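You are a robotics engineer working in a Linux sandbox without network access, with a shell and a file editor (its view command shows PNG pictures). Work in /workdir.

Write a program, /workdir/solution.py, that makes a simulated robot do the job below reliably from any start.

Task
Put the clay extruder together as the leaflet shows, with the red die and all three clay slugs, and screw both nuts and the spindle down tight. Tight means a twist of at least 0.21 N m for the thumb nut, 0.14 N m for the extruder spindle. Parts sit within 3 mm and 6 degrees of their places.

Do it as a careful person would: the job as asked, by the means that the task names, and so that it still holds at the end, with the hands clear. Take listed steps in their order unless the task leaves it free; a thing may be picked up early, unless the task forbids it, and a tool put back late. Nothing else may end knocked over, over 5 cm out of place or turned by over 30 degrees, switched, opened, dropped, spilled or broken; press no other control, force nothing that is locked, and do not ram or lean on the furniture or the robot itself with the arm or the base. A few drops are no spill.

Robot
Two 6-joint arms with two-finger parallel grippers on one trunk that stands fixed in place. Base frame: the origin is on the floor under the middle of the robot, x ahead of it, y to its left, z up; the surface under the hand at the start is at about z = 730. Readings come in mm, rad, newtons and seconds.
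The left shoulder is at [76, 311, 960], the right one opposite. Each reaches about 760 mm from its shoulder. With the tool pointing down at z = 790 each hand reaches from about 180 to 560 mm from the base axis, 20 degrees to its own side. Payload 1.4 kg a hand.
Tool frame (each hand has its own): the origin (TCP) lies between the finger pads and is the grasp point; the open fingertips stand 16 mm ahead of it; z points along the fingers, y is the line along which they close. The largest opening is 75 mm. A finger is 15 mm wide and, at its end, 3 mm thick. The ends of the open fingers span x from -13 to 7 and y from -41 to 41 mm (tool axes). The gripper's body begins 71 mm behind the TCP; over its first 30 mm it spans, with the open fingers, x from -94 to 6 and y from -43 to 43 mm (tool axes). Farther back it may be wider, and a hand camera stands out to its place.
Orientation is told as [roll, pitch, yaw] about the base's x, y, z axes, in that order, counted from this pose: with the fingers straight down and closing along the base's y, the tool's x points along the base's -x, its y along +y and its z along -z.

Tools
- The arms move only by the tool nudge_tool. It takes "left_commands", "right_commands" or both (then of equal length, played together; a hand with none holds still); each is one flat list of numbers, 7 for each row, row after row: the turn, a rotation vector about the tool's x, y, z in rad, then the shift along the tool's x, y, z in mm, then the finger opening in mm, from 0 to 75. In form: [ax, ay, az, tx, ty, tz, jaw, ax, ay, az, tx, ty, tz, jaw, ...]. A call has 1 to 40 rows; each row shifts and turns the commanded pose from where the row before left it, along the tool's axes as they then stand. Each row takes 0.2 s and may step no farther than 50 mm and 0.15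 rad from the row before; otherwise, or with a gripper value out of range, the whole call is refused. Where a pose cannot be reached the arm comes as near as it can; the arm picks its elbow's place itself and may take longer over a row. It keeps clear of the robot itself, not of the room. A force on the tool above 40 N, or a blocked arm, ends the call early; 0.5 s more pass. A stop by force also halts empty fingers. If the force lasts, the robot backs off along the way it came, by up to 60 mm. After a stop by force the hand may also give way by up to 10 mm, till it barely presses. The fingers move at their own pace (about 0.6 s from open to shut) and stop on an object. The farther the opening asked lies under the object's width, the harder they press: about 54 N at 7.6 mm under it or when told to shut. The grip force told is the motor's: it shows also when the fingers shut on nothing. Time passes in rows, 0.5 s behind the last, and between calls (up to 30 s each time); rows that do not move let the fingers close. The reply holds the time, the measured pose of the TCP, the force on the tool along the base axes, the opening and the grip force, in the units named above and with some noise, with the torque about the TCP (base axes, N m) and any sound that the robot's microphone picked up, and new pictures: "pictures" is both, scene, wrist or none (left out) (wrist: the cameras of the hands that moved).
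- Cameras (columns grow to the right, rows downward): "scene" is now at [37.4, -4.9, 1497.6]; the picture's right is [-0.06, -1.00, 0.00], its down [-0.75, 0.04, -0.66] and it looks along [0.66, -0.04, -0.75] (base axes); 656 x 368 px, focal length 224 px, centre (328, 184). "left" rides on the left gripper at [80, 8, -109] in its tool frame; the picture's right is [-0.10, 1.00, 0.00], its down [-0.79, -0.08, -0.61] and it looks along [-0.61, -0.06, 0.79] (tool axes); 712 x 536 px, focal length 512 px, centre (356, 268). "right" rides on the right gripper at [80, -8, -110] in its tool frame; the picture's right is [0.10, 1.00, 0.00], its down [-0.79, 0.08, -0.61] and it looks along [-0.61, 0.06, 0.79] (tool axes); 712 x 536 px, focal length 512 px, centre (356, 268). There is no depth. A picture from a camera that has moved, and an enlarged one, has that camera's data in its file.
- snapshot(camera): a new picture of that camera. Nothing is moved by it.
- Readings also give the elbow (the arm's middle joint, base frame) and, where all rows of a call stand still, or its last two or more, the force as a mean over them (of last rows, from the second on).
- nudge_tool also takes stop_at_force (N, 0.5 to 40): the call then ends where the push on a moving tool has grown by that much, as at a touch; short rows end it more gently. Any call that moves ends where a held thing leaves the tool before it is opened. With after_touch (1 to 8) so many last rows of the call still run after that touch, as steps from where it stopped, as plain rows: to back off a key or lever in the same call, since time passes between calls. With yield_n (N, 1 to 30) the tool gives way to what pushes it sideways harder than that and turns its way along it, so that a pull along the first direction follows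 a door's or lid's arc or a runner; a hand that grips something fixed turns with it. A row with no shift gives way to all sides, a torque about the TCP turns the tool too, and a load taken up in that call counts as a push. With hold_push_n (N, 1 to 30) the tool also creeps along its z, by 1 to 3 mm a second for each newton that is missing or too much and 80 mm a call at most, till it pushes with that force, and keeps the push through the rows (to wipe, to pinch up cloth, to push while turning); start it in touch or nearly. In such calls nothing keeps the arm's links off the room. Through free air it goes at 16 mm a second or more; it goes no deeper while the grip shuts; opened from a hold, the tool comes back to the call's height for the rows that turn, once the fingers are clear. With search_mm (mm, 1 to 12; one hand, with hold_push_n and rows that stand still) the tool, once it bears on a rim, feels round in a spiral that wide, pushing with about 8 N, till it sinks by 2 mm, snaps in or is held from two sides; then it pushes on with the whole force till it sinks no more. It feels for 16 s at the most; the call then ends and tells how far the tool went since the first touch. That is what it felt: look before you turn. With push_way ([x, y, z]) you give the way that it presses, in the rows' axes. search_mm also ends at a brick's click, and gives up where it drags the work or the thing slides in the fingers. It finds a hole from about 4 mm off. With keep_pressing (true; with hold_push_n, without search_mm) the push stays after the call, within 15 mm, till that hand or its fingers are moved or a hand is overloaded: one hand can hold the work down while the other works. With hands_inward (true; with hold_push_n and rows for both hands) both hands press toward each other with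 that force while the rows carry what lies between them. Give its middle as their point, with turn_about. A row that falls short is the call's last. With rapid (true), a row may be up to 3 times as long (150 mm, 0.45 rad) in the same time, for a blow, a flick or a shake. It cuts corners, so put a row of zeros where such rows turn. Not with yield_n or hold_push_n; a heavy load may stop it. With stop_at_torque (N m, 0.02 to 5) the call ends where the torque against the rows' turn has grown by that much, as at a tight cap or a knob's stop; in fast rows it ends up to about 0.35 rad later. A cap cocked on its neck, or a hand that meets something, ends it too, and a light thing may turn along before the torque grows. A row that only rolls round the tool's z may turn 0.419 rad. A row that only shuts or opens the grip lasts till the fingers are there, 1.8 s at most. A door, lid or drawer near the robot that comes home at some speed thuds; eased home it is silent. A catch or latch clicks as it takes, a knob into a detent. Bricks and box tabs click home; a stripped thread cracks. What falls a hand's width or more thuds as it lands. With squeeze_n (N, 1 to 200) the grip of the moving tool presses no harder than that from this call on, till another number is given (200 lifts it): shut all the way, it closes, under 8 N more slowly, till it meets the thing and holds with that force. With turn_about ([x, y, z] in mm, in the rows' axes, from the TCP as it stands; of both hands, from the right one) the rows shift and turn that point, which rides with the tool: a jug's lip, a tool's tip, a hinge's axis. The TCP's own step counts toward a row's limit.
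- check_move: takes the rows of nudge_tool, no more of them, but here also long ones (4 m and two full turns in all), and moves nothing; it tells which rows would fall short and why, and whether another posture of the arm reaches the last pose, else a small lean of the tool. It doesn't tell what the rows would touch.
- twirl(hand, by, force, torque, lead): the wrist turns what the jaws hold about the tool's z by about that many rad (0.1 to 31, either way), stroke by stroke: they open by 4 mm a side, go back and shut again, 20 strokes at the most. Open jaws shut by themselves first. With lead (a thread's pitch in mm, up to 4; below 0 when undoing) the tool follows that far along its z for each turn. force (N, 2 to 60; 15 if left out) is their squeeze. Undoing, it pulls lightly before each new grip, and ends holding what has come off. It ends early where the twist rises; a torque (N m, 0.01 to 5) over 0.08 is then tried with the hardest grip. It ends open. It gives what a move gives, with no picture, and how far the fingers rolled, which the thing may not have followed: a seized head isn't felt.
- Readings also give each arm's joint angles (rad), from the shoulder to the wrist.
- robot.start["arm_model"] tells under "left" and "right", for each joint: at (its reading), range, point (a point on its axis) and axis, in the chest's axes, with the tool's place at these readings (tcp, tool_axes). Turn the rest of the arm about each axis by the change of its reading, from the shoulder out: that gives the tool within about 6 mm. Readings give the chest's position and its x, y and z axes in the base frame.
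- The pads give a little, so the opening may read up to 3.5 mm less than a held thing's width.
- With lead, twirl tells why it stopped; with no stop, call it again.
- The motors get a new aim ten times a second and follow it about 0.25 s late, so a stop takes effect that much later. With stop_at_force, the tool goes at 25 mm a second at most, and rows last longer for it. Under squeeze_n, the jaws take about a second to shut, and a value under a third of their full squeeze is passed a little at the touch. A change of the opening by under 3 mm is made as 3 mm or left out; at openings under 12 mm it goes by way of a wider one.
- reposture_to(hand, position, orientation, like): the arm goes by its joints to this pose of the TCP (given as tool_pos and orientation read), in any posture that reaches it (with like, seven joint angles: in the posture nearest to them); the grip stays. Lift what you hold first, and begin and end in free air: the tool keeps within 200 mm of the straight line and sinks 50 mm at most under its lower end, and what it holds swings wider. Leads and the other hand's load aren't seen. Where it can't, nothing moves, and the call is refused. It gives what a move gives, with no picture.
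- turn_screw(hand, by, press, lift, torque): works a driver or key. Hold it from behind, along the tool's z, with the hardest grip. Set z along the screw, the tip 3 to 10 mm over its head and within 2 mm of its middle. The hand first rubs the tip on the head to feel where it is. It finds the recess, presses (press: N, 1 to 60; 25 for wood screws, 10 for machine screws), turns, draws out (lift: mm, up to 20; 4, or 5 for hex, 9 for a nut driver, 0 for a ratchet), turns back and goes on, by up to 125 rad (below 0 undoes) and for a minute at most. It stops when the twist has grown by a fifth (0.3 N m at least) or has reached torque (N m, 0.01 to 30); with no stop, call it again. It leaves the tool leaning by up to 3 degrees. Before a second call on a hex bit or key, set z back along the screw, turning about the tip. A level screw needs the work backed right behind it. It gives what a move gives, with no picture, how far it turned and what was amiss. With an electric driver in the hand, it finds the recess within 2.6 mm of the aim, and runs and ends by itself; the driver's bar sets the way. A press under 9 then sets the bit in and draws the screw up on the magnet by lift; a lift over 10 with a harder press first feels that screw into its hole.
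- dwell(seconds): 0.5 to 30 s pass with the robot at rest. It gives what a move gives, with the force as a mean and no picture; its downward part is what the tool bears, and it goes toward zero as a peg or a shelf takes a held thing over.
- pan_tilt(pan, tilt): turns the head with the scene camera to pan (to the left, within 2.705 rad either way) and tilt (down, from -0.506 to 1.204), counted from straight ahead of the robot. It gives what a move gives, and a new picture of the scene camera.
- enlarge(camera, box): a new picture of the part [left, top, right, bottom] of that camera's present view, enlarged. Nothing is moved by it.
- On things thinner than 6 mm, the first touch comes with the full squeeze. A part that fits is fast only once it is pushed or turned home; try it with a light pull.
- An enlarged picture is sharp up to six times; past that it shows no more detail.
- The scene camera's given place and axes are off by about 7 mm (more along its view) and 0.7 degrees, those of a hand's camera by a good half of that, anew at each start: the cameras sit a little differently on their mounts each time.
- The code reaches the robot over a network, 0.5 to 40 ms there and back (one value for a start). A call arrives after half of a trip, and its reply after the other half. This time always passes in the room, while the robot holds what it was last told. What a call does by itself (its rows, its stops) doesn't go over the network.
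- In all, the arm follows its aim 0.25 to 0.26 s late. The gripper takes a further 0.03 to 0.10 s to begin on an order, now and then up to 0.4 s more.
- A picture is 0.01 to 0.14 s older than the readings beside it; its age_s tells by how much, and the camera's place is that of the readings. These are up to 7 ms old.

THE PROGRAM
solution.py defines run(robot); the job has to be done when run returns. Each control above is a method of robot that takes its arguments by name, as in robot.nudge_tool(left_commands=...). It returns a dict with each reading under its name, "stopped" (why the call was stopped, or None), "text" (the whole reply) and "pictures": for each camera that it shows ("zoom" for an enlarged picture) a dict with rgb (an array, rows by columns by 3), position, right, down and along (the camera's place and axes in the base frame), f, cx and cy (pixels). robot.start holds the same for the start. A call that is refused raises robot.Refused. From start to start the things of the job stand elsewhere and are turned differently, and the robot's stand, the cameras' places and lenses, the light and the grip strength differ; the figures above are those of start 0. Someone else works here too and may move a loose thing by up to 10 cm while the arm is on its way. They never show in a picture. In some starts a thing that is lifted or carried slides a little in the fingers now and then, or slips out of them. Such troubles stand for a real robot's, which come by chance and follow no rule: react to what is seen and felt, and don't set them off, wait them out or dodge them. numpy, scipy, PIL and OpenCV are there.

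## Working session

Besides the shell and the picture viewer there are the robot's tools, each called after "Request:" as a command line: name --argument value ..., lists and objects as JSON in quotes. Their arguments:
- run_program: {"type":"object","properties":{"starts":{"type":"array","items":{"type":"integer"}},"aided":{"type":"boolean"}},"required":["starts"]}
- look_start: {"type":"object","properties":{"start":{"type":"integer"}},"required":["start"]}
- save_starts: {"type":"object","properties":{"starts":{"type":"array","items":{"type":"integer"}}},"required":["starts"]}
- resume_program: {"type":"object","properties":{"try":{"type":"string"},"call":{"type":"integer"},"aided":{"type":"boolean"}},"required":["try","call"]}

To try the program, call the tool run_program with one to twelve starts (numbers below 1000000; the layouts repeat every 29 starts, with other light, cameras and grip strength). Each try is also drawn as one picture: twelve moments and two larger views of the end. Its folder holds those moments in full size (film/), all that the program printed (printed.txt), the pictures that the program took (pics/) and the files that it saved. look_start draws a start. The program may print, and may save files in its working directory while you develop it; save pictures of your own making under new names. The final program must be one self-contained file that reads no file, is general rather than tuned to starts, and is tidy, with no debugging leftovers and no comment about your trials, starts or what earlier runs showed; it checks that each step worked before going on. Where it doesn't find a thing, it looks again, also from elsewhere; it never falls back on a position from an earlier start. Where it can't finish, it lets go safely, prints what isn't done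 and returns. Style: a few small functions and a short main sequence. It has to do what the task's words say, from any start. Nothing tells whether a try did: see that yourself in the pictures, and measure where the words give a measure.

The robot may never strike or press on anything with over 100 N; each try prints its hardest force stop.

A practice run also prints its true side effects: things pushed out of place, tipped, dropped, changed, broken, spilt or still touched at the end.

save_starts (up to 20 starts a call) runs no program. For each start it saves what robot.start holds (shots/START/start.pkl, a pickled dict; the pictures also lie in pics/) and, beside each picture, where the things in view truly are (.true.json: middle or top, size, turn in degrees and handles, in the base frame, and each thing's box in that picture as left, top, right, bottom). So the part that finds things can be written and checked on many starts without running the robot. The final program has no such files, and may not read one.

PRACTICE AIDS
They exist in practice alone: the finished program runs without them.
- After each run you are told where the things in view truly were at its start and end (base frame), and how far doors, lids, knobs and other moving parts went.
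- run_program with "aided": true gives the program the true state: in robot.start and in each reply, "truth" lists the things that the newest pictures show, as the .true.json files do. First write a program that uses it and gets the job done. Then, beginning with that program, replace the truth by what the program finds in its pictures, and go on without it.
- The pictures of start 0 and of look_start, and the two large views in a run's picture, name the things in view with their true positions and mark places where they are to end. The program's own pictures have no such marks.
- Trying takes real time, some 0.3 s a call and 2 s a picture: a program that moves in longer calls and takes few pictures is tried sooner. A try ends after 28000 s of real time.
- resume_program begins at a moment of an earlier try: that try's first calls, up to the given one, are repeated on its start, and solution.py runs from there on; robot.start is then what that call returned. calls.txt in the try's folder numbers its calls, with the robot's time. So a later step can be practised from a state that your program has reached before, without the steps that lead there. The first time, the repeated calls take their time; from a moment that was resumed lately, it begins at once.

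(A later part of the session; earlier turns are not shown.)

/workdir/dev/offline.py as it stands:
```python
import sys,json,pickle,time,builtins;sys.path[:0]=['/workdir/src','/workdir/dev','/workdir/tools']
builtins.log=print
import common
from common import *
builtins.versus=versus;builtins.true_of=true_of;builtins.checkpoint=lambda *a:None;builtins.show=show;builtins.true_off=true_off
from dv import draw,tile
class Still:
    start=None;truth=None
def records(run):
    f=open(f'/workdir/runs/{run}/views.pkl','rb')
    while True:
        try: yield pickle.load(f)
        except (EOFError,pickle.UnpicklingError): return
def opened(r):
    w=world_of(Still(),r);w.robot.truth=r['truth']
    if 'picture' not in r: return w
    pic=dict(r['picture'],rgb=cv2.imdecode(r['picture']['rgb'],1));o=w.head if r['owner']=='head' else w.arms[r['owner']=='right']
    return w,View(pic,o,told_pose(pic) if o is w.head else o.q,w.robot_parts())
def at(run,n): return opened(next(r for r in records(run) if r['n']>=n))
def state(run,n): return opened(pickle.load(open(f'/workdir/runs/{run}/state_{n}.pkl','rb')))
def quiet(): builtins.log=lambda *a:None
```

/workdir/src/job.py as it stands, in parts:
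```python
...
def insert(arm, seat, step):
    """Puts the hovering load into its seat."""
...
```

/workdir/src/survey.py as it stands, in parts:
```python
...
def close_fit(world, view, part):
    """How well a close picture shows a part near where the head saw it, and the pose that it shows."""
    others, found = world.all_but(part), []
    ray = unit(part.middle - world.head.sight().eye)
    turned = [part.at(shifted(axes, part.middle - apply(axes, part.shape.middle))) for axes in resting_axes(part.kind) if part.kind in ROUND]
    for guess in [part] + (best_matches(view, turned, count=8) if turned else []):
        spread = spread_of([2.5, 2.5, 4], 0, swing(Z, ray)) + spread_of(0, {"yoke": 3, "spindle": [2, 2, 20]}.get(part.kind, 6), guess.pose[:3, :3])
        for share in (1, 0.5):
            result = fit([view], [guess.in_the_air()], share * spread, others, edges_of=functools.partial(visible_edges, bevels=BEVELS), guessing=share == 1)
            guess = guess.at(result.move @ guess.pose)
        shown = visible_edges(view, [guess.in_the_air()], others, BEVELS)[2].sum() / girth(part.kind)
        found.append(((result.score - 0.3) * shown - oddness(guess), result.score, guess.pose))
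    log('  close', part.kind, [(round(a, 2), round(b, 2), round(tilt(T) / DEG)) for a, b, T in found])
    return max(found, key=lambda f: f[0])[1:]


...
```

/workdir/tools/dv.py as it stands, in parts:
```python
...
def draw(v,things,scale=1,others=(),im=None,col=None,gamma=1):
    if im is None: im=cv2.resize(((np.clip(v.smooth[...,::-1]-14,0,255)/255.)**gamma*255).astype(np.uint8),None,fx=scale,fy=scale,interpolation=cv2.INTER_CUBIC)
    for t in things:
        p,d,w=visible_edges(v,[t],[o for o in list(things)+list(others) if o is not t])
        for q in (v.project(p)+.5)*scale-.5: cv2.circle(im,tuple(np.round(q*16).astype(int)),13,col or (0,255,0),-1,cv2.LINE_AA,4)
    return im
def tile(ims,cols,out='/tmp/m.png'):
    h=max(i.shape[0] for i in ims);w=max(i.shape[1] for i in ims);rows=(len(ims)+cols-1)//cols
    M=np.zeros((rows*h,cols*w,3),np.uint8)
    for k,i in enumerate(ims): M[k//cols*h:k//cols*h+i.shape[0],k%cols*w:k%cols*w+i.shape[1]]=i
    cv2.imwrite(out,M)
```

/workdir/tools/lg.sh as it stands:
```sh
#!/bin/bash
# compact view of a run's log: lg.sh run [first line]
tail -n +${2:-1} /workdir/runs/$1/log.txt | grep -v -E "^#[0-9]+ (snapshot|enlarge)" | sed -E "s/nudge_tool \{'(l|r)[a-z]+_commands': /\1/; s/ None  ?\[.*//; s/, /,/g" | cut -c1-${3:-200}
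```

Request:
run_program --starts '[22,17,2]' --aided true

```text
start 22: the program ran to its end; ended at 1359 s after 855 calls; force stops 0; side effects: none; picture: runs/033_start22/film.png
truly, at the start (base frame, mm): extruder stand middle [470.0, -35.0, 834.0], turned -90.0 degrees; extruder die middle [514.0, 345.0, 737.0], turned 115.0 degrees; extruder barrel middle [412.0, 181.0, 784.0], turned -1.0 degrees; clay slug middle [561.0, 67.0, 753.0], turned -175.0 degrees; clay slug middle [474.0, 78.0, 753.0], turned -179.0 degrees; clay slug middle [556.0, 180.0, 753.0], turned -168.0 degrees; extruder piston middle [471.0, -280.0, 753.0], turned 167.0 degrees; extruder yoke middle [544.0, -261.0, 752.0], turned -108.0 degrees; thumb nut middle [364.0, -80.0, 751.0], turned -88.0 degrees; thumb nut middle [552.0, -101.0, 751.0], turned 1.0 degrees; extruder spindle middle [343.0, -333.0, 745.0], turned 148.0 degrees; extruder die middle [394.0, 258.0, 749.0], turned -90.0 degrees; extruder board middle [470.0, -35.0, 753.0], turned -90.0 degrees; extruder die middle [546.0, 258.0, 749.0], turned -90.0 degrees
truly, at the end (base frame, mm): extruder stand middle [470.0, -35.0, 834.0], turned -90.0 degrees; extruder barrel middle [471.0, -34.0, 841.0], turned -55.0 degrees; clay slug middle [471.0, -35.0, 864.0], turned 174.0 degrees; clay slug middle [473.0, -34.0, 820.0], turned -166.0 degrees; clay slug middle [473.0, -34.0, 842.0], turned 170.0 degrees; extruder piston middle [471.0, -34.0, 886.0], turned -163.0 degrees; extruder yoke middle [471.0, -34.0, 912.0], turned -90.0 degrees; thumb nut middle [470.0, -91.0, 925.0], turned -95.0 degrees; thumb nut middle [470.0, 21.0, 925.0], turned -73.0 degrees; extruder spindle middle [471.0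, -34.0, 949.0], turned -149.0 degrees; extruder die middle [394.0, 258.0, 749.0], turned -90.0 degrees; extruder die middle [546.0, 258.0, 749.0], turned -90.0 degrees
die[0, 1, 60]/0 barrel[-1, 1, 99]/0 slug[0, 1, 122]/0 slug[-1, 3, 78]/0 slug[-1, 3, 100]/0 piston[-1, 1, 144]/0 yoke[-1, 1, 170]/0 nut[56, 0, 183]/0 nut[-56, 0, 183]/0 spindle[-1, 1, 207]/0

start 17: the program ran to its end; ended at 605 s after 402 calls; force stops 0; side effects: none; picture: runs/033_start17/film.png
truly, at the start (base frame, mm): extruder stand middle [520.0, 56.0, 834.0], turned -21.0 degrees; extruder die middle [482.0, 435.0, 737.0], turned -124.0 degrees; extruder barrel middle [419.0, 274.0, 784.0], turned -65.0 degrees; clay slug middle [406.0, 195.0, 753.0], turned -90.0 degrees; clay slug middle [497.0, 191.0, 753.0], turned 164.0 degrees; clay slug middle [563.0, 185.0, 753.0], turned -15.0 degrees; extruder piston middle [410.0, -177.0, 753.0], turned -37.0 degrees; extruder yoke middle [571.0, -71.0, 752.0], turned -166.0 degrees; thumb nut middle [368.0, 136.0, 751.0], turned 97.0 degrees; thumb nut middle [460.0, -102.0, 751.0], turned -52.0 degrees; extruder spindle middle [436.0, -332.0, 745.0], turned -40.0 degrees; extruder die middle [395.0, 356.0, 749.0], turned -90.0 degrees; extruder board middle [471.0, 63.0, 753.0], turned -90.0 degrees; extruder die middle [547.0, 356.0, 749.0], turned -90.0 degrees
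truly, at the end (base frame, mm): extruder stand middle [520.0, 56.0, 834.0], turned -21.0 degrees; extruder barrel middle [520.0, 57.0, 841.0], turned -72.0 degrees; clay slug middle [521.0, 58.0, 864.0], turned -107.0 degrees; clay slug middle [521.0, 57.0, 820.0], turned 144.0 degrees; clay slug middle [521.0, 58.0, 842.0], turned -31.0 degrees; extruder piston middle [410.0, -177.0, 753.0], turned -37.0 degrees; extruder yoke middle [571.0, -71.0, 752.0], turned -166.0 degrees; thumb nut middle [368.0, 136.0, 751.0], turned 97.0 degrees; thumb nut middle [460.0, -102.0, 751.0], turned -52.0 degrees; extruder spindle middle [436.0, -332.0, 745.0], turned -40.0 degrees; extruder die middle [395.0, 356.0, 749.0], turned -90.0 degrees; extruder die middle [547.0, 356.0, 749.0], turned -90.0 degrees
287 the slug doesn't sit in its place
339 the slug doesn't sit in its place
366 no hand can take the slug
379 no hand can take the slug
390 no hand can take the slug
401 no hand can take the slug
Not done: second slug, third slug, piston, yoke, first nut, second nut, spindle (no hand can take the slug).
barrel[0, 1, 99]/0 slug[0, 2, 122]/0 slug[1, 1, 78]/0 slug[0, 2, 100]/0

start 2: the program ran to its end; ended at 973 s after 765 calls; force stops 0; side effects: none; picture: runs/033_start2/film.png
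truly, at the start (base frame, mm): extruder stand middle [520.0, -35.0, 834.0], turned -90.0 degrees; extruder die middle [477.0, 348.0, 737.0], turned -23.0 degrees; extruder barrel middle [565.0, 181.0, 784.0], turned 109.0 degrees; clay slug middle [430.0, 48.0, 753.0], turned -28.0 degrees; clay slug middle [451.0, 149.0, 753.0], turned -111.0 degrees; clay slug middle [643.0, 152.0, 748.0], turned -139.0 degrees; extruder piston middle [400.0, -227.0, 749.0], turned 80.0 degrees; extruder yoke middle [618.0, -233.0, 752.0], turned 9.0 degrees; thumb nut middle [429.0, -70.0, 751.0], turned 113.0 degrees; thumb nut middle [641.0, -25.0, 744.0], turned 118.0 degrees; extruder spindle middle [561.0, -381.0, 751.0], turned -73.0 degrees; extruder die middle [444.0, 258.0, 749.0], turned -90.0 degrees; extruder board middle [520.0, -35.0, 753.0], turned -90.0 degrees; extruder die middle [596.0, 258.0, 749.0], turned -90.0 degrees
truly, at the end (base frame, mm): extruder stand middle [520.0, -35.0, 834.0], turned -90.0 degrees; extruder barrel middle [521.0, -35.0, 841.0], turned 139.0 degrees; clay slug middle [520.0, -35.0, 820.0], turned -42.0 degrees; clay slug middle [521.0, -34.0, 864.0], turned -152.0 degrees; extruder piston middle [521.0, -35.0, 886.0], turned -127.0 degrees; extruder yoke middle [520.0, -34.0, 912.0], turned 89.0 degrees; thumb nut middle [520.0, -91.0, 925.0], turned 112.0 degrees; thumb nut middle [642.0, -25.0, 744.0], turned 120.0 degrees; extruder spindle middle [560.0, -382.0, 751.0], turned -91.0 degrees; extruder die middle [444.0, 258.0, 749.0], turned -90.0 degrees; extruder die middle [596.0, 258.0, 749.0], turned -90.0 degrees
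197 the stand isn't to be seen
689 no hand can take the nut
704 no hand can take the nut
719 no hand can take the nut
734 no hand can take the nut
749 no hand can take the nut
764 no hand can take the nut
Not done: second nut, spindle (no hand can take the nut).
die[0, 1, 60]/0 barrel[0, 1, 99]/0 slug[0, 0, 78]/0 slug[0, 1, 100]/0 slug[-1, 1, 122]/0 piston[0, 1, 144]/0 yoke[-1, 0, 170]/0 nut[56, 0, 183]/0
```

View /workdir/runs/033_start22/film.png

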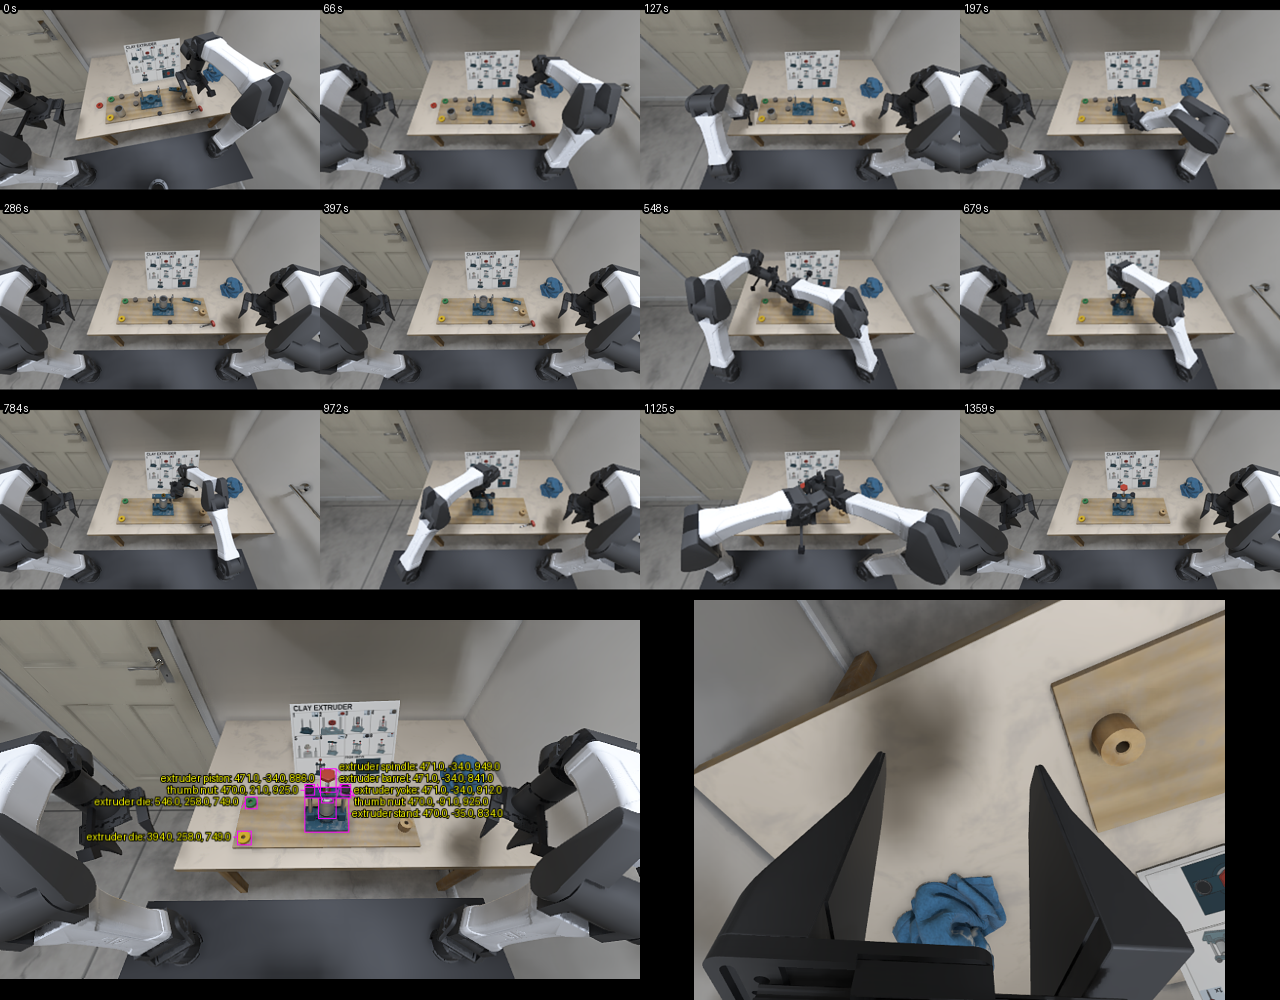

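```bash
cd /workdir && grep -n -E "CHECKPOINT|TROUBLE|FETCH" runs/033_start17/log.txt | cut -c1-160; tools/lg.sh 033_start17 | awk '/CHECKPOINT first slug/{f=1} f' | grep -v -E "seed|follow" | head -90
```

```text
138:CHECKPOINT red die 52 78
164:FETCH die [474.6 436.5 737. ] tilt 0 TRUE d[-7.4  1.5  0. ] tilt 0 left 0.89 55.0 pitch -40 False
205:CHECKPOINT taken 81 84
244:CHECKPOINT mounted 98 89
245:CHECKPOINT barrel 98 89
272:FETCH barrel [412.7 275.2 784.1] tilt 0 TRUE d[-6.3  1.2  0.1] tilt 0 right 1.04 55.0 pitch 60 False
314:FETCH barrel [396.3 282.8 801.4] tilt 90 TRUE d[-22.7   8.8  17.4] tilt 0 left 1.0 55.0 pitch -70 False
345:FETCH barrel [406.  280.6 789.9] tilt 1 TRUE d[-13.    6.6   5.9] tilt 0 right 1.04 55.0 pitch 60 False
377:CHECKPOINT taken 155 134
424:CHECKPOINT mounted 176 144
425:CHECKPOINT first slug 176 144
451:FETCH slug [490.8 192.2 753. ] tilt 0 TRUE d[-6.2  1.2  0. ] tilt 0 left 0.96 55.0 pitch 45 False
486:CHECKPOINT taken 205 152
563:CHECKPOINT mounted 239 163
564:CHECKPOINT second slug 239 163
589:FETCH slug [556.8 186.3 753. ] tilt 0 TRUE d[-6.2  1.3  0. ] tilt 0 left 0.96 55.0 pitch 45 False
626:CHECKPOINT taken 270 171
664:TROUBLE the slug doesn't sit in its place
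699:FETCH slug [399.7 196.1 753. ] tilt 0 TRUE d[-6.3  1.1  0. ] tilt 0 left 0.95 55.0 pitch 40 False
741:CHECKPOINT taken 319 199
785:TROUBLE the slug doesn't sit in its place
820:FETCH slug [513.8  66.2 878. ] tilt 8 TRUE d[-7.2  8.2 14. ] tilt 0 left 0.44 85.0 pitch 45 False
853:TROUBLE no hand can take the slug
888:TROUBLE no hand can take the slug
921:TROUBLE no hand can take the slug
954:TROUBLE no hand can take the slug
CHECKPOINT first slug 176 144
#177 l15} t=283.6 [275.3,425.8,996.4] F[0.5,-0.2,-0.5] M[-0.01,0.03,-0.01] o=74.5 g=0.1
#178 r22} t=288.5 [275.5,-426.5,1000.0] F[0.7,-0.6,-0.5] M[-0.03,-0.03,0.0] o=60.5 g=0.1
FETCH slug [490.8 192.2 753. ] tilt 0 TRUE d[-6.2  1.2  0. ] tilt 0 left 0.96 55.0 pitch 45 False
#188 l1} t=293.4 [274.3,426.3,997.0] F[0.2,-0.2,0.3] M[0.02,0.0,0.0] o=51.8 g=0.1
#189 l16} t=297.2 [449.7,200.4,814.7] F[0.6,0.2,0.9] M[0.0,0.0,-0.01] o=51.8 g=0.2
  close slug [(np.float64(0.5),np.float64(0.9),0),(np.float64(0.51),np.float64(0.91),0),(np.float64(0.25),np.float64(0.66),39),(np.float64(0.5),np.float64(0.91),0),(np.float64(0.5),np.float64(0.91),0)
  seen slug [492.8 192.1 752.7] tilt 0 TRUE d[-4.2  1.1 -0.3] tilt 0 shift [ 2.01 -0.1  -0.34] [2.08 0.24] moved []
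#200 l4} t=302.3 [482.9,192.0,782.7] F[-1.2,1.2,0.0] M[-0.01,0.01,-0.02] o=51.8 g=0.0
#201 l3} t=303.4 [489.3,191.9,775.0] F[-0.7,-0.9,1.0] M[-0.02,0.0,-0.02] o=51.8 g=0.0
#202 l1} t=304.1 [490.6,191.2,775.0] F[-0.6,0.6,1.0] M[-0.04,0.05,0.02] o=51.8 g=0.2
  miss [-0.7  -0.21  0.21]
#203 l1,'squeeze_n': 6} t=305.8 [491.1,190.9,774.7] F[0.0,-0.8,-0.4] M[0.04,0.01,0.0] o=37.0 g=8.3
#204 l6} t=307.5 [489.7,192.0,803.4] F[0.4,-0.1,-1.9] M[0.01,0.0,-0.01] o=37.0 g=7.7
  load 0.98 [-0.15 -0.04 -0.74  0.15  0.06 -0.13]
  held slug [491.  193.1 782.2] tilt 0 TRUE d[-4.   2.1  1.2] tilt 0
CHECKPOINT taken 205 152
#206 l19} t=312.2 [460.6,90.4,983.0] F[0.4,1.1,-0.5] M[0.02,-0.01,0.03] o=37.0 g=7.4
  load 0.98 [-0.04 -0.04  0.09 -0.03 -0.02  0.05]
#208 l11} t=315.2 [514.7,53.6,923.8] F[-2.3,0.8,-0.8] M[-0.02,0.03,-0.04] o=37.0 g=8.1
  load 0.94 [-0.2   0.    0.3  -0.02  2.36  0.02]
  anchor left 0.81 [-0.51 -0.96  0.98  0.14  0.06  0.24] [0.07 0.09 0.4 ]
#210 r1} t=316.4 [275.3,-426.3,1000.0] F[0.0,0.2,0.1] M[0.0,0.0,-0.01] o=74.5 g=0.1
  watch 242 7 1.52 60 [-133.69 -182.38  -49.8 ]
#211 r20} t=321.9 [459.5,-24.9,883.9] F[0.5,-0.3,0.5] M[0.0,0.03,-0.03] o=74.5 g=0.1
  anchor right 0.74 [-1.53 -0.3   1.    0.26 -0.13 -0.9 ] [0.05 0.06 0.22]
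  load2 0.89 [ 0.55 -0.05 -1.   -0.05  0.61  0.05] OFF [ 1.34 15.17  2.94] TRUE [ 1. -1. 15.] yaw 144.0 tilt 3 stand ([520.0,56.0,834.0],-21.0,0)
#213 l3} t=323.5 [513.2,56.4,922.5] F[1.1,-0.4,0.4] M[0.0,0.03,0.01] o=37.0 g=7.7
  load 0.88 [-0.89  0.05  0.79  0.03  1.2  -0.02]
  anchor left 0.79 [ 0.19  1.51  1.56  0.26 -0.16  0.21] [0.07 0.09 0.4 ]
  watch 273 0 1.76 81 [-134.68 -185.98  -48.54]
  anchor right 0.73 [-1.58 -0.28  1.16  0.2  -0.13 -0.85] [0.05 0.06 0.23]
  load2 0.88 [ 1.81 -0.16 -2.31 -0.02 -0.43  0.03] OFF [ 1.85 13.3   0.57] TRUE [-1. -1. 13.] yaw 144.0 tilt 0 stand ([520.0,56.0,834.0],-21.0,0)
#216 l2} t=326.1 [514.0,58.8,919.6] F[1.4,-0.2,0.1] M[0.0,0.04,-0.01] o=37.0 g=7.3
  lower [-0.07  0.72 10.36 -0.56  0.07 -0.5 ] [ 1.4 -0.2  0.1]
#217 l2} t=327.0 [513.5,57.7,918.6] F[-0.5,-0.1,0.5] M[0.01,0.05,0.03] o=37.0 g=7.4
  lower [-0.55 -0.33  9.36 -0.19 -0.16  0.03] [-0.5 -0.1  0.5]
#218 l5} t=328.5 [515.5,56.4,912.9] F[-3.2,0.7,0.3] M[0.0,-0.05,0.0] o=37.0 g=7.9
  lower [ 1.46 -1.6   3.64 -0.03 -0.25  0.01] [-3.2  0.7  0.3]
  lower [ 1.46 -1.6   3.64 -0.03 -0.25  0.01] [-3.2  0.7  0.3]
#219 l1} t=329.2 [515.3,56.3,910.3] F[0.8,-0.7,-0.2] M[0.01,0.0,0.01] o=37.0 g=7.6
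  lower [ 1.25 -1.68  1.06  0.09 -0.05  0.01] [ 0.8 -0.7 -0.2]
#220 l1} t=329.9 [515.2,56.5,910.0] F[-0.5,0.1,0.3] M[0.04,-0.02,-0.05] o=37.0 g=7.6
  load 0.92 [ 0.34 -0.05 -0.01  0.05 -1.06 -0.06]
  anchor left 0.6 [-0.51 -0.56  0.7   0.27 -0.11 -0.02] [0.09 0.11 0.52]
  watch 250 0 1.76 43 [-137.1  -185.86  -35.96]
  anchor right 0.75 [-1.75 -1.    1.16 -0.07 -0.04 -0.06] [0.05 0.06 0.21]
  load2 0.8 [ 1.61  0.   -2.14 -0.05 -0.22  0.05] OFF [2.23 1.38 0.89] TRUE [2. 1. 1.] yaw 144.0 tilt 1 stand ([520.0,56.0,834.0],-21.0,0)
#223 l5} t=333.2 [515.1,57.7,923.5] F[0.0,1.0,-2.0] M[-0.02,0.03,-0.03] o=37.0 g=7.6
  load 0.86 [ 0.02 -0.01 -0.63 -0.    1.46  0.02]
  anchor left 0.79 [ 0.73  0.23  1.67 -0.06 -0.12  0.73] [0.08 0.09 0.4 ]
  watch 245 0 1.75 81 [-136.13 -187.61  -50.01]
  anchor right 0.81 [-1.47  0.1   1.15  0.19 -0.16 -1.12] [0.04 0.06 0.2 ]
  load2 0.87 [ 1.01  0.05 -1.07 -0.04 -0.91  0.  ] OFF [ 1.34 14.09  0.46] TRUE [ 2.  2. 14.] yaw 144.0 tilt 0 stand ([520.0,56.0,834.0],-21.0,0)
#226 l3} t=336.1 [513.6,58.9,920.0] F[2.3,-0.3,-0.2] M[0.04,0.07,0.01] o=37.0 g=7.9
  lower [-0.35  1.68 10.61  0.33  0.06  0.06] [ 2.3 -0.3 -0.2]
#227 l1} t=336.8 [513.0,57.2,919.6] F[-0.2,0.0,-0.1] M[0.02,0.03,-0.03] o=37.0 g=7.5
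  lower [-0.93 -0.01 10.19  0.18  0.01  0.04] [-0.2  0.  -0.1]
#228 l1} t=337.5 [514.4,56.6,920.0] F[-0.1,0.3,-0.1] M[0.0,0.04,0.0] o=37.0 g=7.5
  lower [ 0.5  -0.64 10.54 -0.15 -0.26  0.04] [-0.1  0.3 -0.1]
#229 l1} t=338.2 [514.4,56.6,920.0] F[-0.1,-0.2,0.6] M[0.05,-0.02,-0.01] o=37.0 g=7.2
  lower [ 0.5  -0.64 10.54 -0.15 -0.26  0.04] [-0.1 -0.2  0.6]
#230 l6} t=339.9 [513.2,57.4,910.8] F[-2.3,1.0,0.4] M[0.0,0.02,0.0] o=37.0 g=8.2
  lower [-0.72  0.21  1.38 -0.08  0.29  0.07] [-2.3  1.   0.4]
  lower [-0.72  0.21  1.38 -0.08  0.29  0.07] [-2.3  1.   0.4]
#231 l2} t=340.9 [513.4,56.9,909.8] F[-2.3,0.3,-0.5] M[0.02,0.06,0.0] o=37.0 g=7.6
  lower [-0.53 -0.29  0.38 -0.09  0.43 -0.01] [-2.3  0.3 -0.5]
#232 l1} t=341.6 [513.4,56.9,908.7] F[-1.0,0.2,-0.1] M[0.0,0.03,-0.02] o=37.0 g=7.7
  load 0.92 [ 0.2   0.01  0.26 -0.02 -1.4   0.02]
  anchor left 0.76 [-0.52  0.78  1.    0.17 -0.01 -0.03] [0.06 0.08 0.42]
  watch 225 0 1.77 43 [-134.69 -186.46  -34.93]
  anchor right 0.81 [-1.44  0.02  1.2   0.18 -0.15 -1.08] [0.04 0.06 0.2 ]
  load2 0.89 [ 1.63 -0.07 -2.32 -0.06  0.15  0.06] OFF [ 0.66 -0.02  0.37] TRUE [0. 1. 0.] yaw 144.0 tilt 0 stand ([520.0,56.0,834.0],-21.0,0)
#235 l1} t=344.2 [514.1,57.0,908.9] F[0.7,-0.2,0.2] M[0.03,0.02,0.03] o=43.0 g=0.1
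#236 l15} t=347.8 [460.6,89.5,966.2] F[1.3,-1.0,0.6] M[-0.03,-0.03,0.04] o=43.0 g=0.1
  anchor left 0.77 [-0.66  2.    2.38  0.4  -0.01  0.04] [0.08 0.09 0.65]
  watch 246 143 1.53 56 [ -97.25 -251.62  162.15]
#238 r9} t=351.3 [467.5,-80.2,995.7] F[0.0,0.3,-0.5] M[-0.02,-0.01,0.01] o=74.5 g=0.0
  anchor right 0.78 [ 0.7  -0.98  1.35 -0.22 -0.1  -0.39] [0.04 0.07 0.19]
  part 0.38 OFF [ 1.39 -8.56  1.87] TRUE [  0.  -0. -66.] yaw 144.0 tilt 0 stand ([520.0,56.0,834.0],-21.0,0)
CHECKPOINT mounted 239 163
CHECKPOINT second slug 239 163
#240 l19} t=357.3 [275.4,428.7,1000.4] F[-0.8,-0.7,0.0] M[0.04,0.0,-0.06] o=43.0 g=0.2
#241 r19} t=361.7 [273.7,-426.2,995.7] F[-0.5,0.0,-0.7] M[-0.01,-0.01,0.03] o=74.5 g=0.0
FETCH slug [556.8 186.3 753. ] tilt 0 TRUE d[-6.2  1.3  0. ] tilt 0 left 0.96 55.0 pitch 45 False
#251 l1} t=365.8 [275.1,428.7,1000.4] F[0.3,0.0,-0.5] M[-0.01,0.02,0.02] o=52.2 g=0.0
#252 l17} t=369.8 [518.2,194.8,815.7] F[-0.2,-0.8,0.6] M[-0.01,-0.01,-0.02] o=52.2 g=0.2
  close slug [(np.float64(0.59),np.float64(0.89),0),(np.float64(0.6),np.float64(0.9),0),(np.float64(0.27),np.float64(0.67),40),(np.float64(0.59),np.float64(0.89),0),(np.float64(0.26),np.float64(0.67),
  seen slug [558.9 186.6 753.3] tilt 0 TRUE d[-4.1  1.6  0.3] tilt 0 shift [2.03 0.27 0.23] [2.09 0.26] moved []
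#263 l4} t=374.6 [549.4,191.4,782.5] F[-1.6,0.0,0.8] M[-0.01,0.03,0.03] o=52.2 g=0.1
```

```bash
cd /workdir && sed -i "s/\[(round(a, 2), round(b, 2), round(tilt(T) \/ DEG)) for a, b, T in found\]/' '.join(f'{a:.2f},{b:.2f},{tilt(T) \/ DEG:.0f}' for a, b, T in found)/" src/survey.py && grep -E "close|seen|  part|follow barrel" runs/033_start17/log.txt | sed 's/np.float64//g' | cut -c1-260; echo;  grep -E "  part" runs/033_start22/log.txt runs/033_start2/log.txt | cut -c1-120; cat tools/dv.py
```

```text
  follow barrel 0.78 0.34 [-0.   -0.02]
  close die [((0.64), (0.95), 0), ((0.65), (0.96), 0), ((0.49), (0.83), 22), ((0.5), (0.83), 23), ((0.51), (0.84), 23), ((0.5), (0.83), 21), ((0.51), (0.83), 6), ((0.52), (0.84), 6), ((0.65), (0.96), 0)]
  follow barrel 0.78 0.32 [0.01 0.01]
  seen die [476.5 439.7 740.9] tilt 0 TRUE d[-5.5  4.7  3.9] tilt 0 shift [1.88 3.18 3.83] [5.31 0.3 ] moved []
  part 0.95 OFF [ 0.76 -0.27  0.82] TRUE [ 0. -1.  0.] yaw -169.0 tilt 0 stand ([520.0, 56.0, 834.0], -21.0, 0)
  follow barrel 0.78 0.34 [ 0.01 -0.  ]
  close barrel [((0.22), (0.94), 0), ((0.22), (0.95), 0), ((0.22), (0.93), 1), ((0.11), (0.57), 90), ((0.13), (0.94), 180), ((0.11), (0.56), 90), ((0.22), (0.94), 0), ((0.23), (0.71), 90), ((0.11), (0.56), 90)]
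  seen barrel [396.3 282.8 801.4] tilt 90 TRUE d[-22.7   8.8  17.4] tilt 0 shift [-16.36   7.57  17.33] [63.97 89.53] moved []
  close barrel [((0.02), (0.38), 89), ((0.18), (0.53), 1), ((0.1), (0.51), 90), ((-0.03), (0.27), 12), ((0.1), (0.43), 10), ((0.04), (0.36), 16), ((0.01), (0.32), 6), ((0.03), (0.45), 176), ((0.01), (0.32), 15)]
  seen barrel [406.  280.6 789.9] tilt 1 TRUE d[-13.    6.6   5.9] tilt 0 shift [  9.68  -2.16 -11.53] [63.27 90.98] moved ['spindle', 'board']
  close barrel [((0.32), (0.91), 1), ((0.16), (0.62), 90), ((0.04), (0.39), 6), ((0.32), (0.9), 1), ((0.2), (0.91), 1), ((0.09), (0.53), 6), ((0.24), (0.69), 90), ((-0.0), (0.32), 23), ((0.32), (0.91), 1)]
  seen barrel [408.2 275.8 785.9] tilt 1 TRUE d[-10.8   1.8   1.9] tilt 0 shift [ 2.14 -4.85 -3.98] [6.93 1.13] moved []
  part 0.81 OFF [ 0.78 -0.23  0.3 ] TRUE [0. 1. 0.] yaw -72.0 tilt 0 stand ([520.0, 56.0, 834.0], -21.0, 0)
  close slug [((0.5), (0.9), 0), ((0.51), (0.91), 0), ((0.25), (0.66), 39), ((0.5), (0.91), 0), ((0.5), (0.91), 0), ((0.11), (0.49), 48), ((0.5), (0.9), 0), ((0.11), (0.52), 74), ((0.5), (0.9), 0)]
  seen slug [492.8 192.1 752.7] tilt 0 TRUE d[-4.2  1.1 -0.3] tilt 0 shift [ 2.01 -0.1  -0.34] [2.08 0.24] moved []
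  part 0.38 OFF [ 1.39 -8.56  1.87] TRUE [  0.  -0. -66.] yaw 144.0 tilt 0 stand ([520.0, 56.0, 834.0], -21.0, 0)
  close slug [((0.59), (0.89), 0), ((0.6), (0.9), 0), ((0.27), (0.67), 40), ((0.59), (0.89), 0), ((0.26), (0.67), 39), ((0.13), (0.55), 71), ((0.59), (0.89), 0), ((0.13), (0.52), 45), ((0.14), (0.52), 46)]
  seen slug [558.9 186.6 753.3] tilt 0 TRUE d[-4.1  1.6  0.3] tilt 0 shift [2.03 0.27 0.23] [2.09 0.26] moved []
  part 0.52 OFF [ 1.9  -9.46  3.18] TRUE [  1.   2. -44.] yaw -31.0 tilt 0 stand ([520.0, 56.0, 834.0], -21.0, 0)
  close slug [((0.17), (0.56), 7), ((0.18), (0.58), 12), ((0.13), (0.47), 8), ((0.08), (0.47), 13), ((0.1), (0.62), 90), ((0.1), (0.47), 14), ((0.15), (0.48), 17), ((0.11), (0.58), 66), ((0.12), (0.53), 53)]
  close slug [((0.51), (0.9), 0), ((0.51), (0.9), 0), ((0.51), (0.9), 0), ((0.13), (0.59), 67), ((0.12), (0.54), 67), ((0.12), (0.53), 68), ((0.07), (0.44), 44), ((0.22), (0.63), 10), ((0.13), (0.56), 75)]
  seen slug [401.2 195.9 752.8] tilt 0 TRUE d[-4.8  0.9 -0.2] tilt 0 shift [ 1.48 -0.18 -0.18] [1.5 0.1] moved []
  part 0.5 OFF [ 2.61 -9.12  2.51] TRUE [  1.   2. -22.] yaw -107.0 tilt 0 stand ([520.0, 56.0, 834.0], -21.0, 0)
  close slug [((0.15), (0.52), 7), ((0.09), (0.45), 10), ((0.15), (0.53), 13), ((0.13), (0.46), 41), ((0.12), (0.55), 35), ((0.14), (0.59), 13), ((0.17), (0.55), 13), ((0.18), (0.54), 8), ((0.12), (0.43), 15)]
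  close slug [((0.16), (0.87), 1), ((0.1), (0.59), 90), ((0.1), (0.65), 90), ((0.04), (0.59), 48), ((0.03), (0.57), 47), ((0.12), (0.65), 8), ((0.06), (0.81), 9), ((0.02), (0.58), 90), ((0.07), (0.72), 79)]
  seen slug [511.9  57.7 872.4] tilt 1 TRUE d[-9.1 -0.3  8.4] tilt 0 shift [-1.91 -8.56 -5.6 ] [10.36  9.69] moved []

runs/033_start22/log.txt:  part 0.88 OFF [ 0.36 -0.23  0.82] TRUE [0. 0. 0.] yaw 105.0 tilt 0 stand ([470.0, -35.0, 834.
runs/033_start22/log.txt:  part 0.85 OFF [ 1.41 -1.08  0.34] TRUE [1. 0. 0.] yaw -55.0 tilt 0 stand ([470.0, -35.0, 834.
runs/033_start22/log.txt:  part 0.36 OFF [3.07 0.   0.24] TRUE [  2.   1. -66.] yaw -165.0 tilt 0 stand ([470.0, -35.0, 
runs/033_start22/log.txt:  part 0.36 OFF [0.46 0.92 0.8 ] TRUE [  2.   1. -44.] yaw 171.0 tilt 0 stand ([470.0, -35.0, 8
runs/033_start22/log.txt:  part 0.32 OFF [0.65 0.25 1.24] TRUE [  1.   0. -22.] yaw 174.0 tilt 0 stand ([470.0, -35.0, 8
runs/033_start22/log.txt:  part 0.83 OFF [ 0.83 -0.51  0.25] TRUE [ 1.   0.  -0.5] yaw -164.0 tilt 0 stand ([470.0, -35.
runs/033_start22/log.txt:  part 0.91 OFF [ 1.13 -0.02  0.54] TRUE [ 0.   1.  -0.1] yaw -91.0 tilt 0 stand ([470.0, -35.0
runs/033_start22/log.txt:  part 0.68 OFF [0.5 0.1 0.5] TRUE [-0.  0.  0.] yaw -68.0 tilt 0 stand ([470.0, -35.0, 834.0],
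runs/033_start22/log.txt:  part 0.78 OFF [ 1.08 -0.34  0.72] TRUE [-0.   0.  -0.5] yaw -95.0 tilt 0 stand ([470.0, -35.0
runs/033_start22/log.txt:  part 0.74 OFF [1.05 0.06 0.95] TRUE [0. 0. 0.] yaw -48.0 tilt 0 stand ([470.0, -35.0, 834.0],
runs/033_start22/log.txt:  part 0.78 OFF [ 0.51 -0.03  0.42] TRUE [ 0.   0.  -0.5] yaw -73.0 tilt 0 stand ([471.0, -35.0
runs/033_start22/log.txt:  part 0.67 OFF [0.63 0.61 0.46] TRUE [ 0.   0.  -0.5] yaw -150.0 tilt 0 stand ([471.0, -34.0, 
runs/033_start22/log.txt:  part 0.72 OFF [0.78 0.82 0.26] TRUE [ 1.  1. -0.] yaw -149.0 tilt 0 stand ([470.0, -35.0, 834
runs/033_start2/log.txt:  part 0.9 OFF [ 0.54 -0.18  0.97] TRUE [0. 1. 0.] yaw 7.0 tilt 0 stand ([520.0, -35.0, 834.0], 
runs/033_start2/log.txt:  part 0.9 OFF [ 1.29 -0.09  0.16] TRUE [ 1. -0. -0.] yaw 139.0 tilt 0 stand ([520.0, -35.0, 834
runs/033_start2/log.txt:  part 0.32 OFF [0.33 0.04 0.3 ] TRUE [ -0.  -0. -66.] yaw -41.0 tilt 0 stand ([520.0, -35.0, 83
runs/033_start2/log.txt:  part 0.33 OFF [0.6  0.84 0.39] TRUE [  1.   0. -44.] yaw -129.0 tilt 0 stand ([520.0, -35.0, 8
runs/033_start2/log.txt:  part 0.25 OFF [ 4.   -3.92  1.03] TRUE [  1.   1. -22.] yaw -152.0 tilt 0 stand ([520.0, -35.0
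runs/033_start2/log.txt:  part 0.85 OFF [ 0.34 -0.09  0.52] TRUE [ 1.   0.  -0.5] yaw -127.0 tilt 0 stand ([520.0, -35.0
runs/033_start2/log.txt:  part 0.88 OFF [ 1.3  -0.06  0.35] TRUE [-0.   1.  -0.1] yaw 89.0 tilt 0 stand ([520.0, -35.0, 
runs/033_start2/log.txt:  part 0.68 OFF [0.62 0.11 0.56] TRUE [0. 0. 0.] yaw 136.0 tilt 0 stand ([520.0, -35.0, 834.0], 
runs/033_start2/log.txt:  part 0.75 OFF [0.42 0.25 0.75] TRUE [ 0.   0.  -0.5] yaw 112.0 tilt 0 stand ([520.0, -35.0, 83
import sys,json,glob,pickle,os,time
sys.path.insert(0,'/workdir/src')
from arm import *
np.set_printoptions(suppress=True,precision=2,linewidth=200)
class Fixed:
    errors=None
    def camera_at(s,T,e): return T
def mkview(rgb,T,f=512,blockers=()): return View(dict(rgb=rgb,f=f,cx=rgb.shape[1]/2,cy=rgb.shape[0]/2),Fixed(),T,list(blockers))
def loadpic(path):
    pic=json.load(open(path.replace('.png','.json')));pic['rgb']=cv2.imread(path)[...,::-1].copy();return pic
def draw(v,things,scale=1,others=(),im=None,col=None,gamma=1):
    if im is None: im=cv2.resize(((np.clip(v.smooth[...,::-1]-14,0,255)/255.)**gamma*255).astype(np.uint8),None,fx=scale,fy=scale,interpolation=cv2.INTER_CUBIC)
    for t in things:
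        p,d,w=visible_edges(v,[t],[o for o in list(things)+list(others) if o is not t])
        for q in (v.project(p)+.5)*scale-.5: cv2.circle(im,tuple(np.round(q*16).astype(int)),13,col or (0,255,0),-1,cv2.LINE_AA,4)
    return im
def tile(ims,cols,out='/tmp/m.png'):
    h=max(i.shape[0] for i in ims);w=max(i.shape[1] for i in ims);rows=(len(ims)+cols-1)//cols
    M=np.zeros((rows*h,cols*w,3),np.uint8)
    for k,i in enumerate(ims): M[k//cols*h:k//cols*h+i.shape[0],k%cols*w:k%cols*w+i.shape[1]]=i
    cv2.imwrite(out,M)
```

```bash
cd /workdir && cat > /tmp/a.py <<'E'
import sys;sys.path.insert(0,'/workdir/dev')
from offline import *
ims=[]
for r in records('033_start17'):
    if r['by']=='approach' and 98<r['n']<155:
        w,v=opened(r); print(r['n'],r['owner'],v.size)
        im=draw(v,[t for t in w.things if t.kind=='barrel'],1,w.things)
        s=400/im.shape[0]; ims.append(cv2.resize(im,None,fx=s,fy=s))
tile(ims,3)
E
OMP_NUM_THREADS=1 python /tmp/a.py
```

```text
113 right [712 536]
127 left [712 536]
140 right [712 536]
```

View /tmp/m.png

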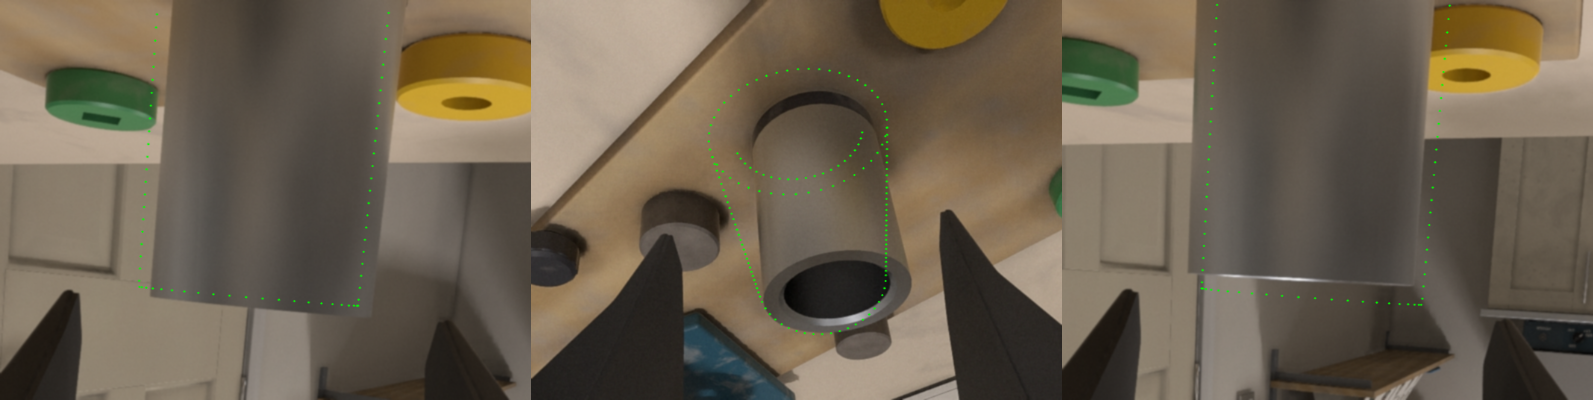

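```bash
cd /workdir && grep -n -E "CHECKPOINT|TROUBLE|FETCH|relay" runs/033_start2/log.txt | cut -c1-160; tools/lg.sh 033_start2 | awk '/CHECKPOINT second nut/{f=1} f' | head -24;  tools/lg.sh 033_start2 | awk '/CHECKPOINT first slug/{f=1} f' | head -50 | sed 's/np.float64//g'
```

```text
143:CHECKPOINT red die 60 74
173:FETCH die [477.  343.3 737. ] tilt 0 TRUE d[ 0.  -4.7  0. ] tilt 0 left 0.74 55.0 pitch 55 False
216:CHECKPOINT taken 95 81
257:CHECKPOINT mounted 113 86
258:CHECKPOINT barrel 113 86
289:FETCH barrel [564.2 175.8 784.1] tilt 0 TRUE d[-0.8 -5.2  0.1] tilt 0 left 1.06 55.0 pitch 70 False
331:CHECKPOINT taken 150 95
367:CHECKPOINT mounted 166 102
368:CHECKPOINT first slug 166 102
397:FETCH slug [428.3  43.3 753. ] tilt 0 TRUE d[-1.7 -4.7  0. ] tilt 0 right 0.96 55.0 pitch 45 False
429:TROUBLE the stand isn't to be seen
459:FETCH slug [428.3  43.3 753. ] tilt 0 TRUE d[-1.7 -4.7  0. ] tilt 0 right 0.96 55.0 pitch 45 False
496:CHECKPOINT taken 236 130
541:CHECKPOINT mounted 256 138
542:CHECKPOINT second slug 256 138
570:FETCH slug [450.  144.3 753. ] tilt 0 TRUE d[-1.  -4.7  0. ] tilt 0 right 0.95 55.0 pitch 50 False
607:CHECKPOINT taken 294 146
646:CHECKPOINT mounted 312 152
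647:CHECKPOINT third slug 312 152
674:FETCH slug [641.7 145.8 747.7] tilt 26 TRUE d[-1.3 -6.2 -0.3] tilt 27 left 0.93 55.0 pitch 70 False
714:CHECKPOINT taken 351 160
756:CHECKPOINT mounted 371 166
757:CHECKPOINT piston 371 166
783:FETCH piston [ 396.8 -231.7  748.8] tilt 28 TRUE d[-3.2 -4.7 -0.2] tilt 32 right 0.81 55.0 pitch -50 False
824:CHECKPOINT taken 407 191
862:CHECKPOINT mounted 425 195
863:CHECKPOINT yoke 425 195
888:FETCH yoke [ 615.2 -239.3  751.9] tilt 0 TRUE d[-2.8 -6.3 -0.1] tilt 0 right 0.91 55.0 pitch 55 False
924:CHECKPOINT taken 464 204
960:CHECKPOINT mounted 480 210
961:CHECKPOINT first nut 480 210
985:FETCH nut [629.2 -30.5 750.1] tilt 31 TRUE d[-11.8  -5.5   6.1] tilt 48 right 1.02 55.0 pitch 70 False
1009:FETCH nut [426.5 -74.6 751.5] tilt 0 TRUE d[-2.5 -4.6  0.5] tilt 0 right 0.98 55.0 pitch -35 False
1044:CHECKPOINT taken 534 226
1087:CHECKPOINT mounted 552 232
1293:CHECKPOINT second nut 674 241
1316:  relay 0.0 0.0
1317:TROUBLE no hand can take the nut
1340:  relay 0.0 0.0
1341:TROUBLE no hand can take the nut
1364:  relay 0.0 0.0
1365:TROUBLE no hand can take the nut
1388:  relay 0.0 0.0
1389:TROUBLE no hand can take the nut
1412:  relay 0.0 0.0
1413:TROUBLE no hand can take the nut
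1436:  relay 0.0 0.0
1437:TROUBLE no hand can take the nut
CHECKPOINT second nut 674 241
#675 l19} t=877.5 [270.9,429.9,998.2] F[0.9,-0.3,0.8] M[-0.01,0.01,-0.01] o=75.0 g=0.0
#676 r19} t=881.9 [276.2,-422.3,999.4] F[0.2,0.8,-1.2] M[-0.02,0.0,0.0] o=42.0 g=0.1
  follow board 0.88 0.51 [0.5  0.08]
  follow leaflet 0.62 0.22 [0.01 0.05]
  follow holder 0.89 0.44 [0.03 0.12]
  follow green die 1.0 0.64 [0.05 0.07]
  follow yellow die 1.0 0.64 [0.07 0.05]
  follow spindle 0.95 0.39 [0.11 0.02]
  follow stand 0.62 0.27 [0.11 0.11]
  relay 0.0 0.0
TROUBLE no hand can take the nut
#690 l1} t=896.9 [270.5,429.9,998.0] F[0.8,0.5,-0.3] M[-0.01,0.02,0.04] o=75.0 g=0.0
#691 r1} t=897.7 [276.3,-422.0,999.8] F[-0.7,0.9,-0.7] M[0.02,-0.01,0.03] o=47.9 g=0.0
  follow board 0.88 0.51 [-0.01  0.01]
  follow leaflet 0.62 0.22 [ 0.   -0.03]
  follow holder 0.83 0.4 [ 0.01 -0.04]
  follow green die 1.0 0.64 [ 0.01 -0.04]
  follow yellow die 1.0 0.64 [ 0.   -0.02]
  follow spindle 0.95 0.39 [ 0.01 -0.  ]
  follow stand 0.62 0.27 [ 0.   -0.01]
  relay 0.0 0.0
TROUBLE no hand can take the nut
#705 l1} t=913.1 [270.4,429.9,998.1] F[0.0,0.0,-0.3] M[-0.03,0.04,0.0] o=75.0 g=0.0
CHECKPOINT first slug 166 102
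#167 l28} t=229.2 [265.5,426.9,999.5] F[0.6,0.7,0.6] M[0.03,-0.01,0.01] o=60.7 g=0.0
#168 r17} t=233.1 [276.6,-423.6,997.1] F[0.4,-1.1,0.7] M[0.02,0.01,0.01] o=75.0 g=0.0
  follow board 0.83 0.47 [0.08 0.  ]
  follow leaflet 0.62 0.22 [ 0.01 -0.02]
  follow holder 0.93 0.46 [ 0.04 -0.02]
  follow green die 1.0 0.63 [ 0.12 -0.35]
  follow yellow die 1.0 0.64 [-0.06 -0.02]
  follow spindle 0.95 0.4 [-0.01  0.07]
  follow yoke 0.94 0.53 [ 0.01 -0.04]
  follow piston 1.0 0.46 [-0.01 -0.01]
  follow slug 1.0 0.54 [0.01 0.01]
  follow slug 1.01 0.46 [0.01 0.  ]
  follow slug 1.0 0.53 [ 0.02 -0.04]
  follow nut 0.79 0.42 [-0.03  0.02]
  follow stand 0.72 0.32 [ 0.14 -0.04]
FETCH slug [428.3  43.3 753. ] tilt 0 TRUE d[-1.7 -4.7  0. ] tilt 0 right 0.96 55.0 pitch 45 False
#182 r1} t=238.2 [276.3,-423.4,996.8] F[0.0,-0.8,0.5] M[0.02,-0.02,-0.03] o=52.1 g=0.1
#183 r24} t=243.6 [393.0,17.8,811.8] F[0.5,0.3,1.2] M[0.0,0.03,-0.01] o=52.1 g=0.1
  close slug [((0.62),(0.93),0),((0.62),(0.93),0),((0.63),(0.93),0),((0.62),(0.93),0),((0.25),(0.65)
  follow board 0.5 0.26 [-0.31  0.05]
  follow leaflet 0.62 0.21 [-0.    0.02]
  follow green die 1.0 0.63 [-0.02  0.04]
  follow yellow die 1.0 0.65 [-0.01  0.01]
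  follow yoke 0.74 0.42 [-0.04  0.03]
  follow slug 1.01 0.46 [ 0.02 -0.01]
  follow slug 1.0 0.53 [-0.01  0.02]
  follow stand 0.37 0.0 [0.09 0.  ]
  seed stand [ 676. -576.  758.] -0.06 [ 684.16 -596.21  822.  ] 0
  seed stand [ 628. -228.  758.] -0.0 [ 823.6  -184.78  822.  ] 0
  seed stand [ 764. -132.  758.] -0.0 [ 854.37 -131.36  822.  ] 0
  seed stand [ 768. -588.  758.] -0.06 [ 684.52 -596.94  822.  ] 0
  seed stand [ 624. -500.  758.] -0.07 [ 687.86 -597.54  822.  ] 0
  seed stand [ 560. -108.  758.] 0.03 [517.93 -40.26 834.  ] 0
TROUBLE the stand isn't to be seen
#198 l1} t=260.6 [265.3,426.9,999.2] F[-0.6,0.4,0.4] M[-0.01,-0.02,0.01] o=66.8 g=0.1
#199 r1} t=261.5 [392.9,17.8,811.8] F[-0.7,0.2,-0.3] M[-0.01,-0.01,0.01] o=58.0 g=0.1
#200 r22} t=266.5 [277.9,-422.1,999.7] F[0.4,0.3,-1.4] M[0.01,0.01,0.01] o=58.0 g=0.0
  follow board 0.83 0.46 [ 0.3  -0.05]
  follow leaflet 0.62 0.22 [0. 0.]
  follow holder 0.93 0.46 [-0.04  0.02]
  follow green die 1.0 0.63 [-0.   -0.03]
  follow yellow die 1.0 0.64 [ 0.02 -0.05]
  follow spindle 0.95 0.4 [-0.07 -0.03]
  follow yoke 0.94 0.53 [ 0.04 -0.  ]
  follow piston 1.0 0.46 [-0.03 -0.01]
  follow slug 1.0 0.54 [ 0.   -0.01]
  follow slug 1.01 0.46 [ 0. -0.]
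  follow slug 1.0 0.53 [-0.   -0.02]
  follow nut 0.79 0.43 [-0.02  0.01]
```

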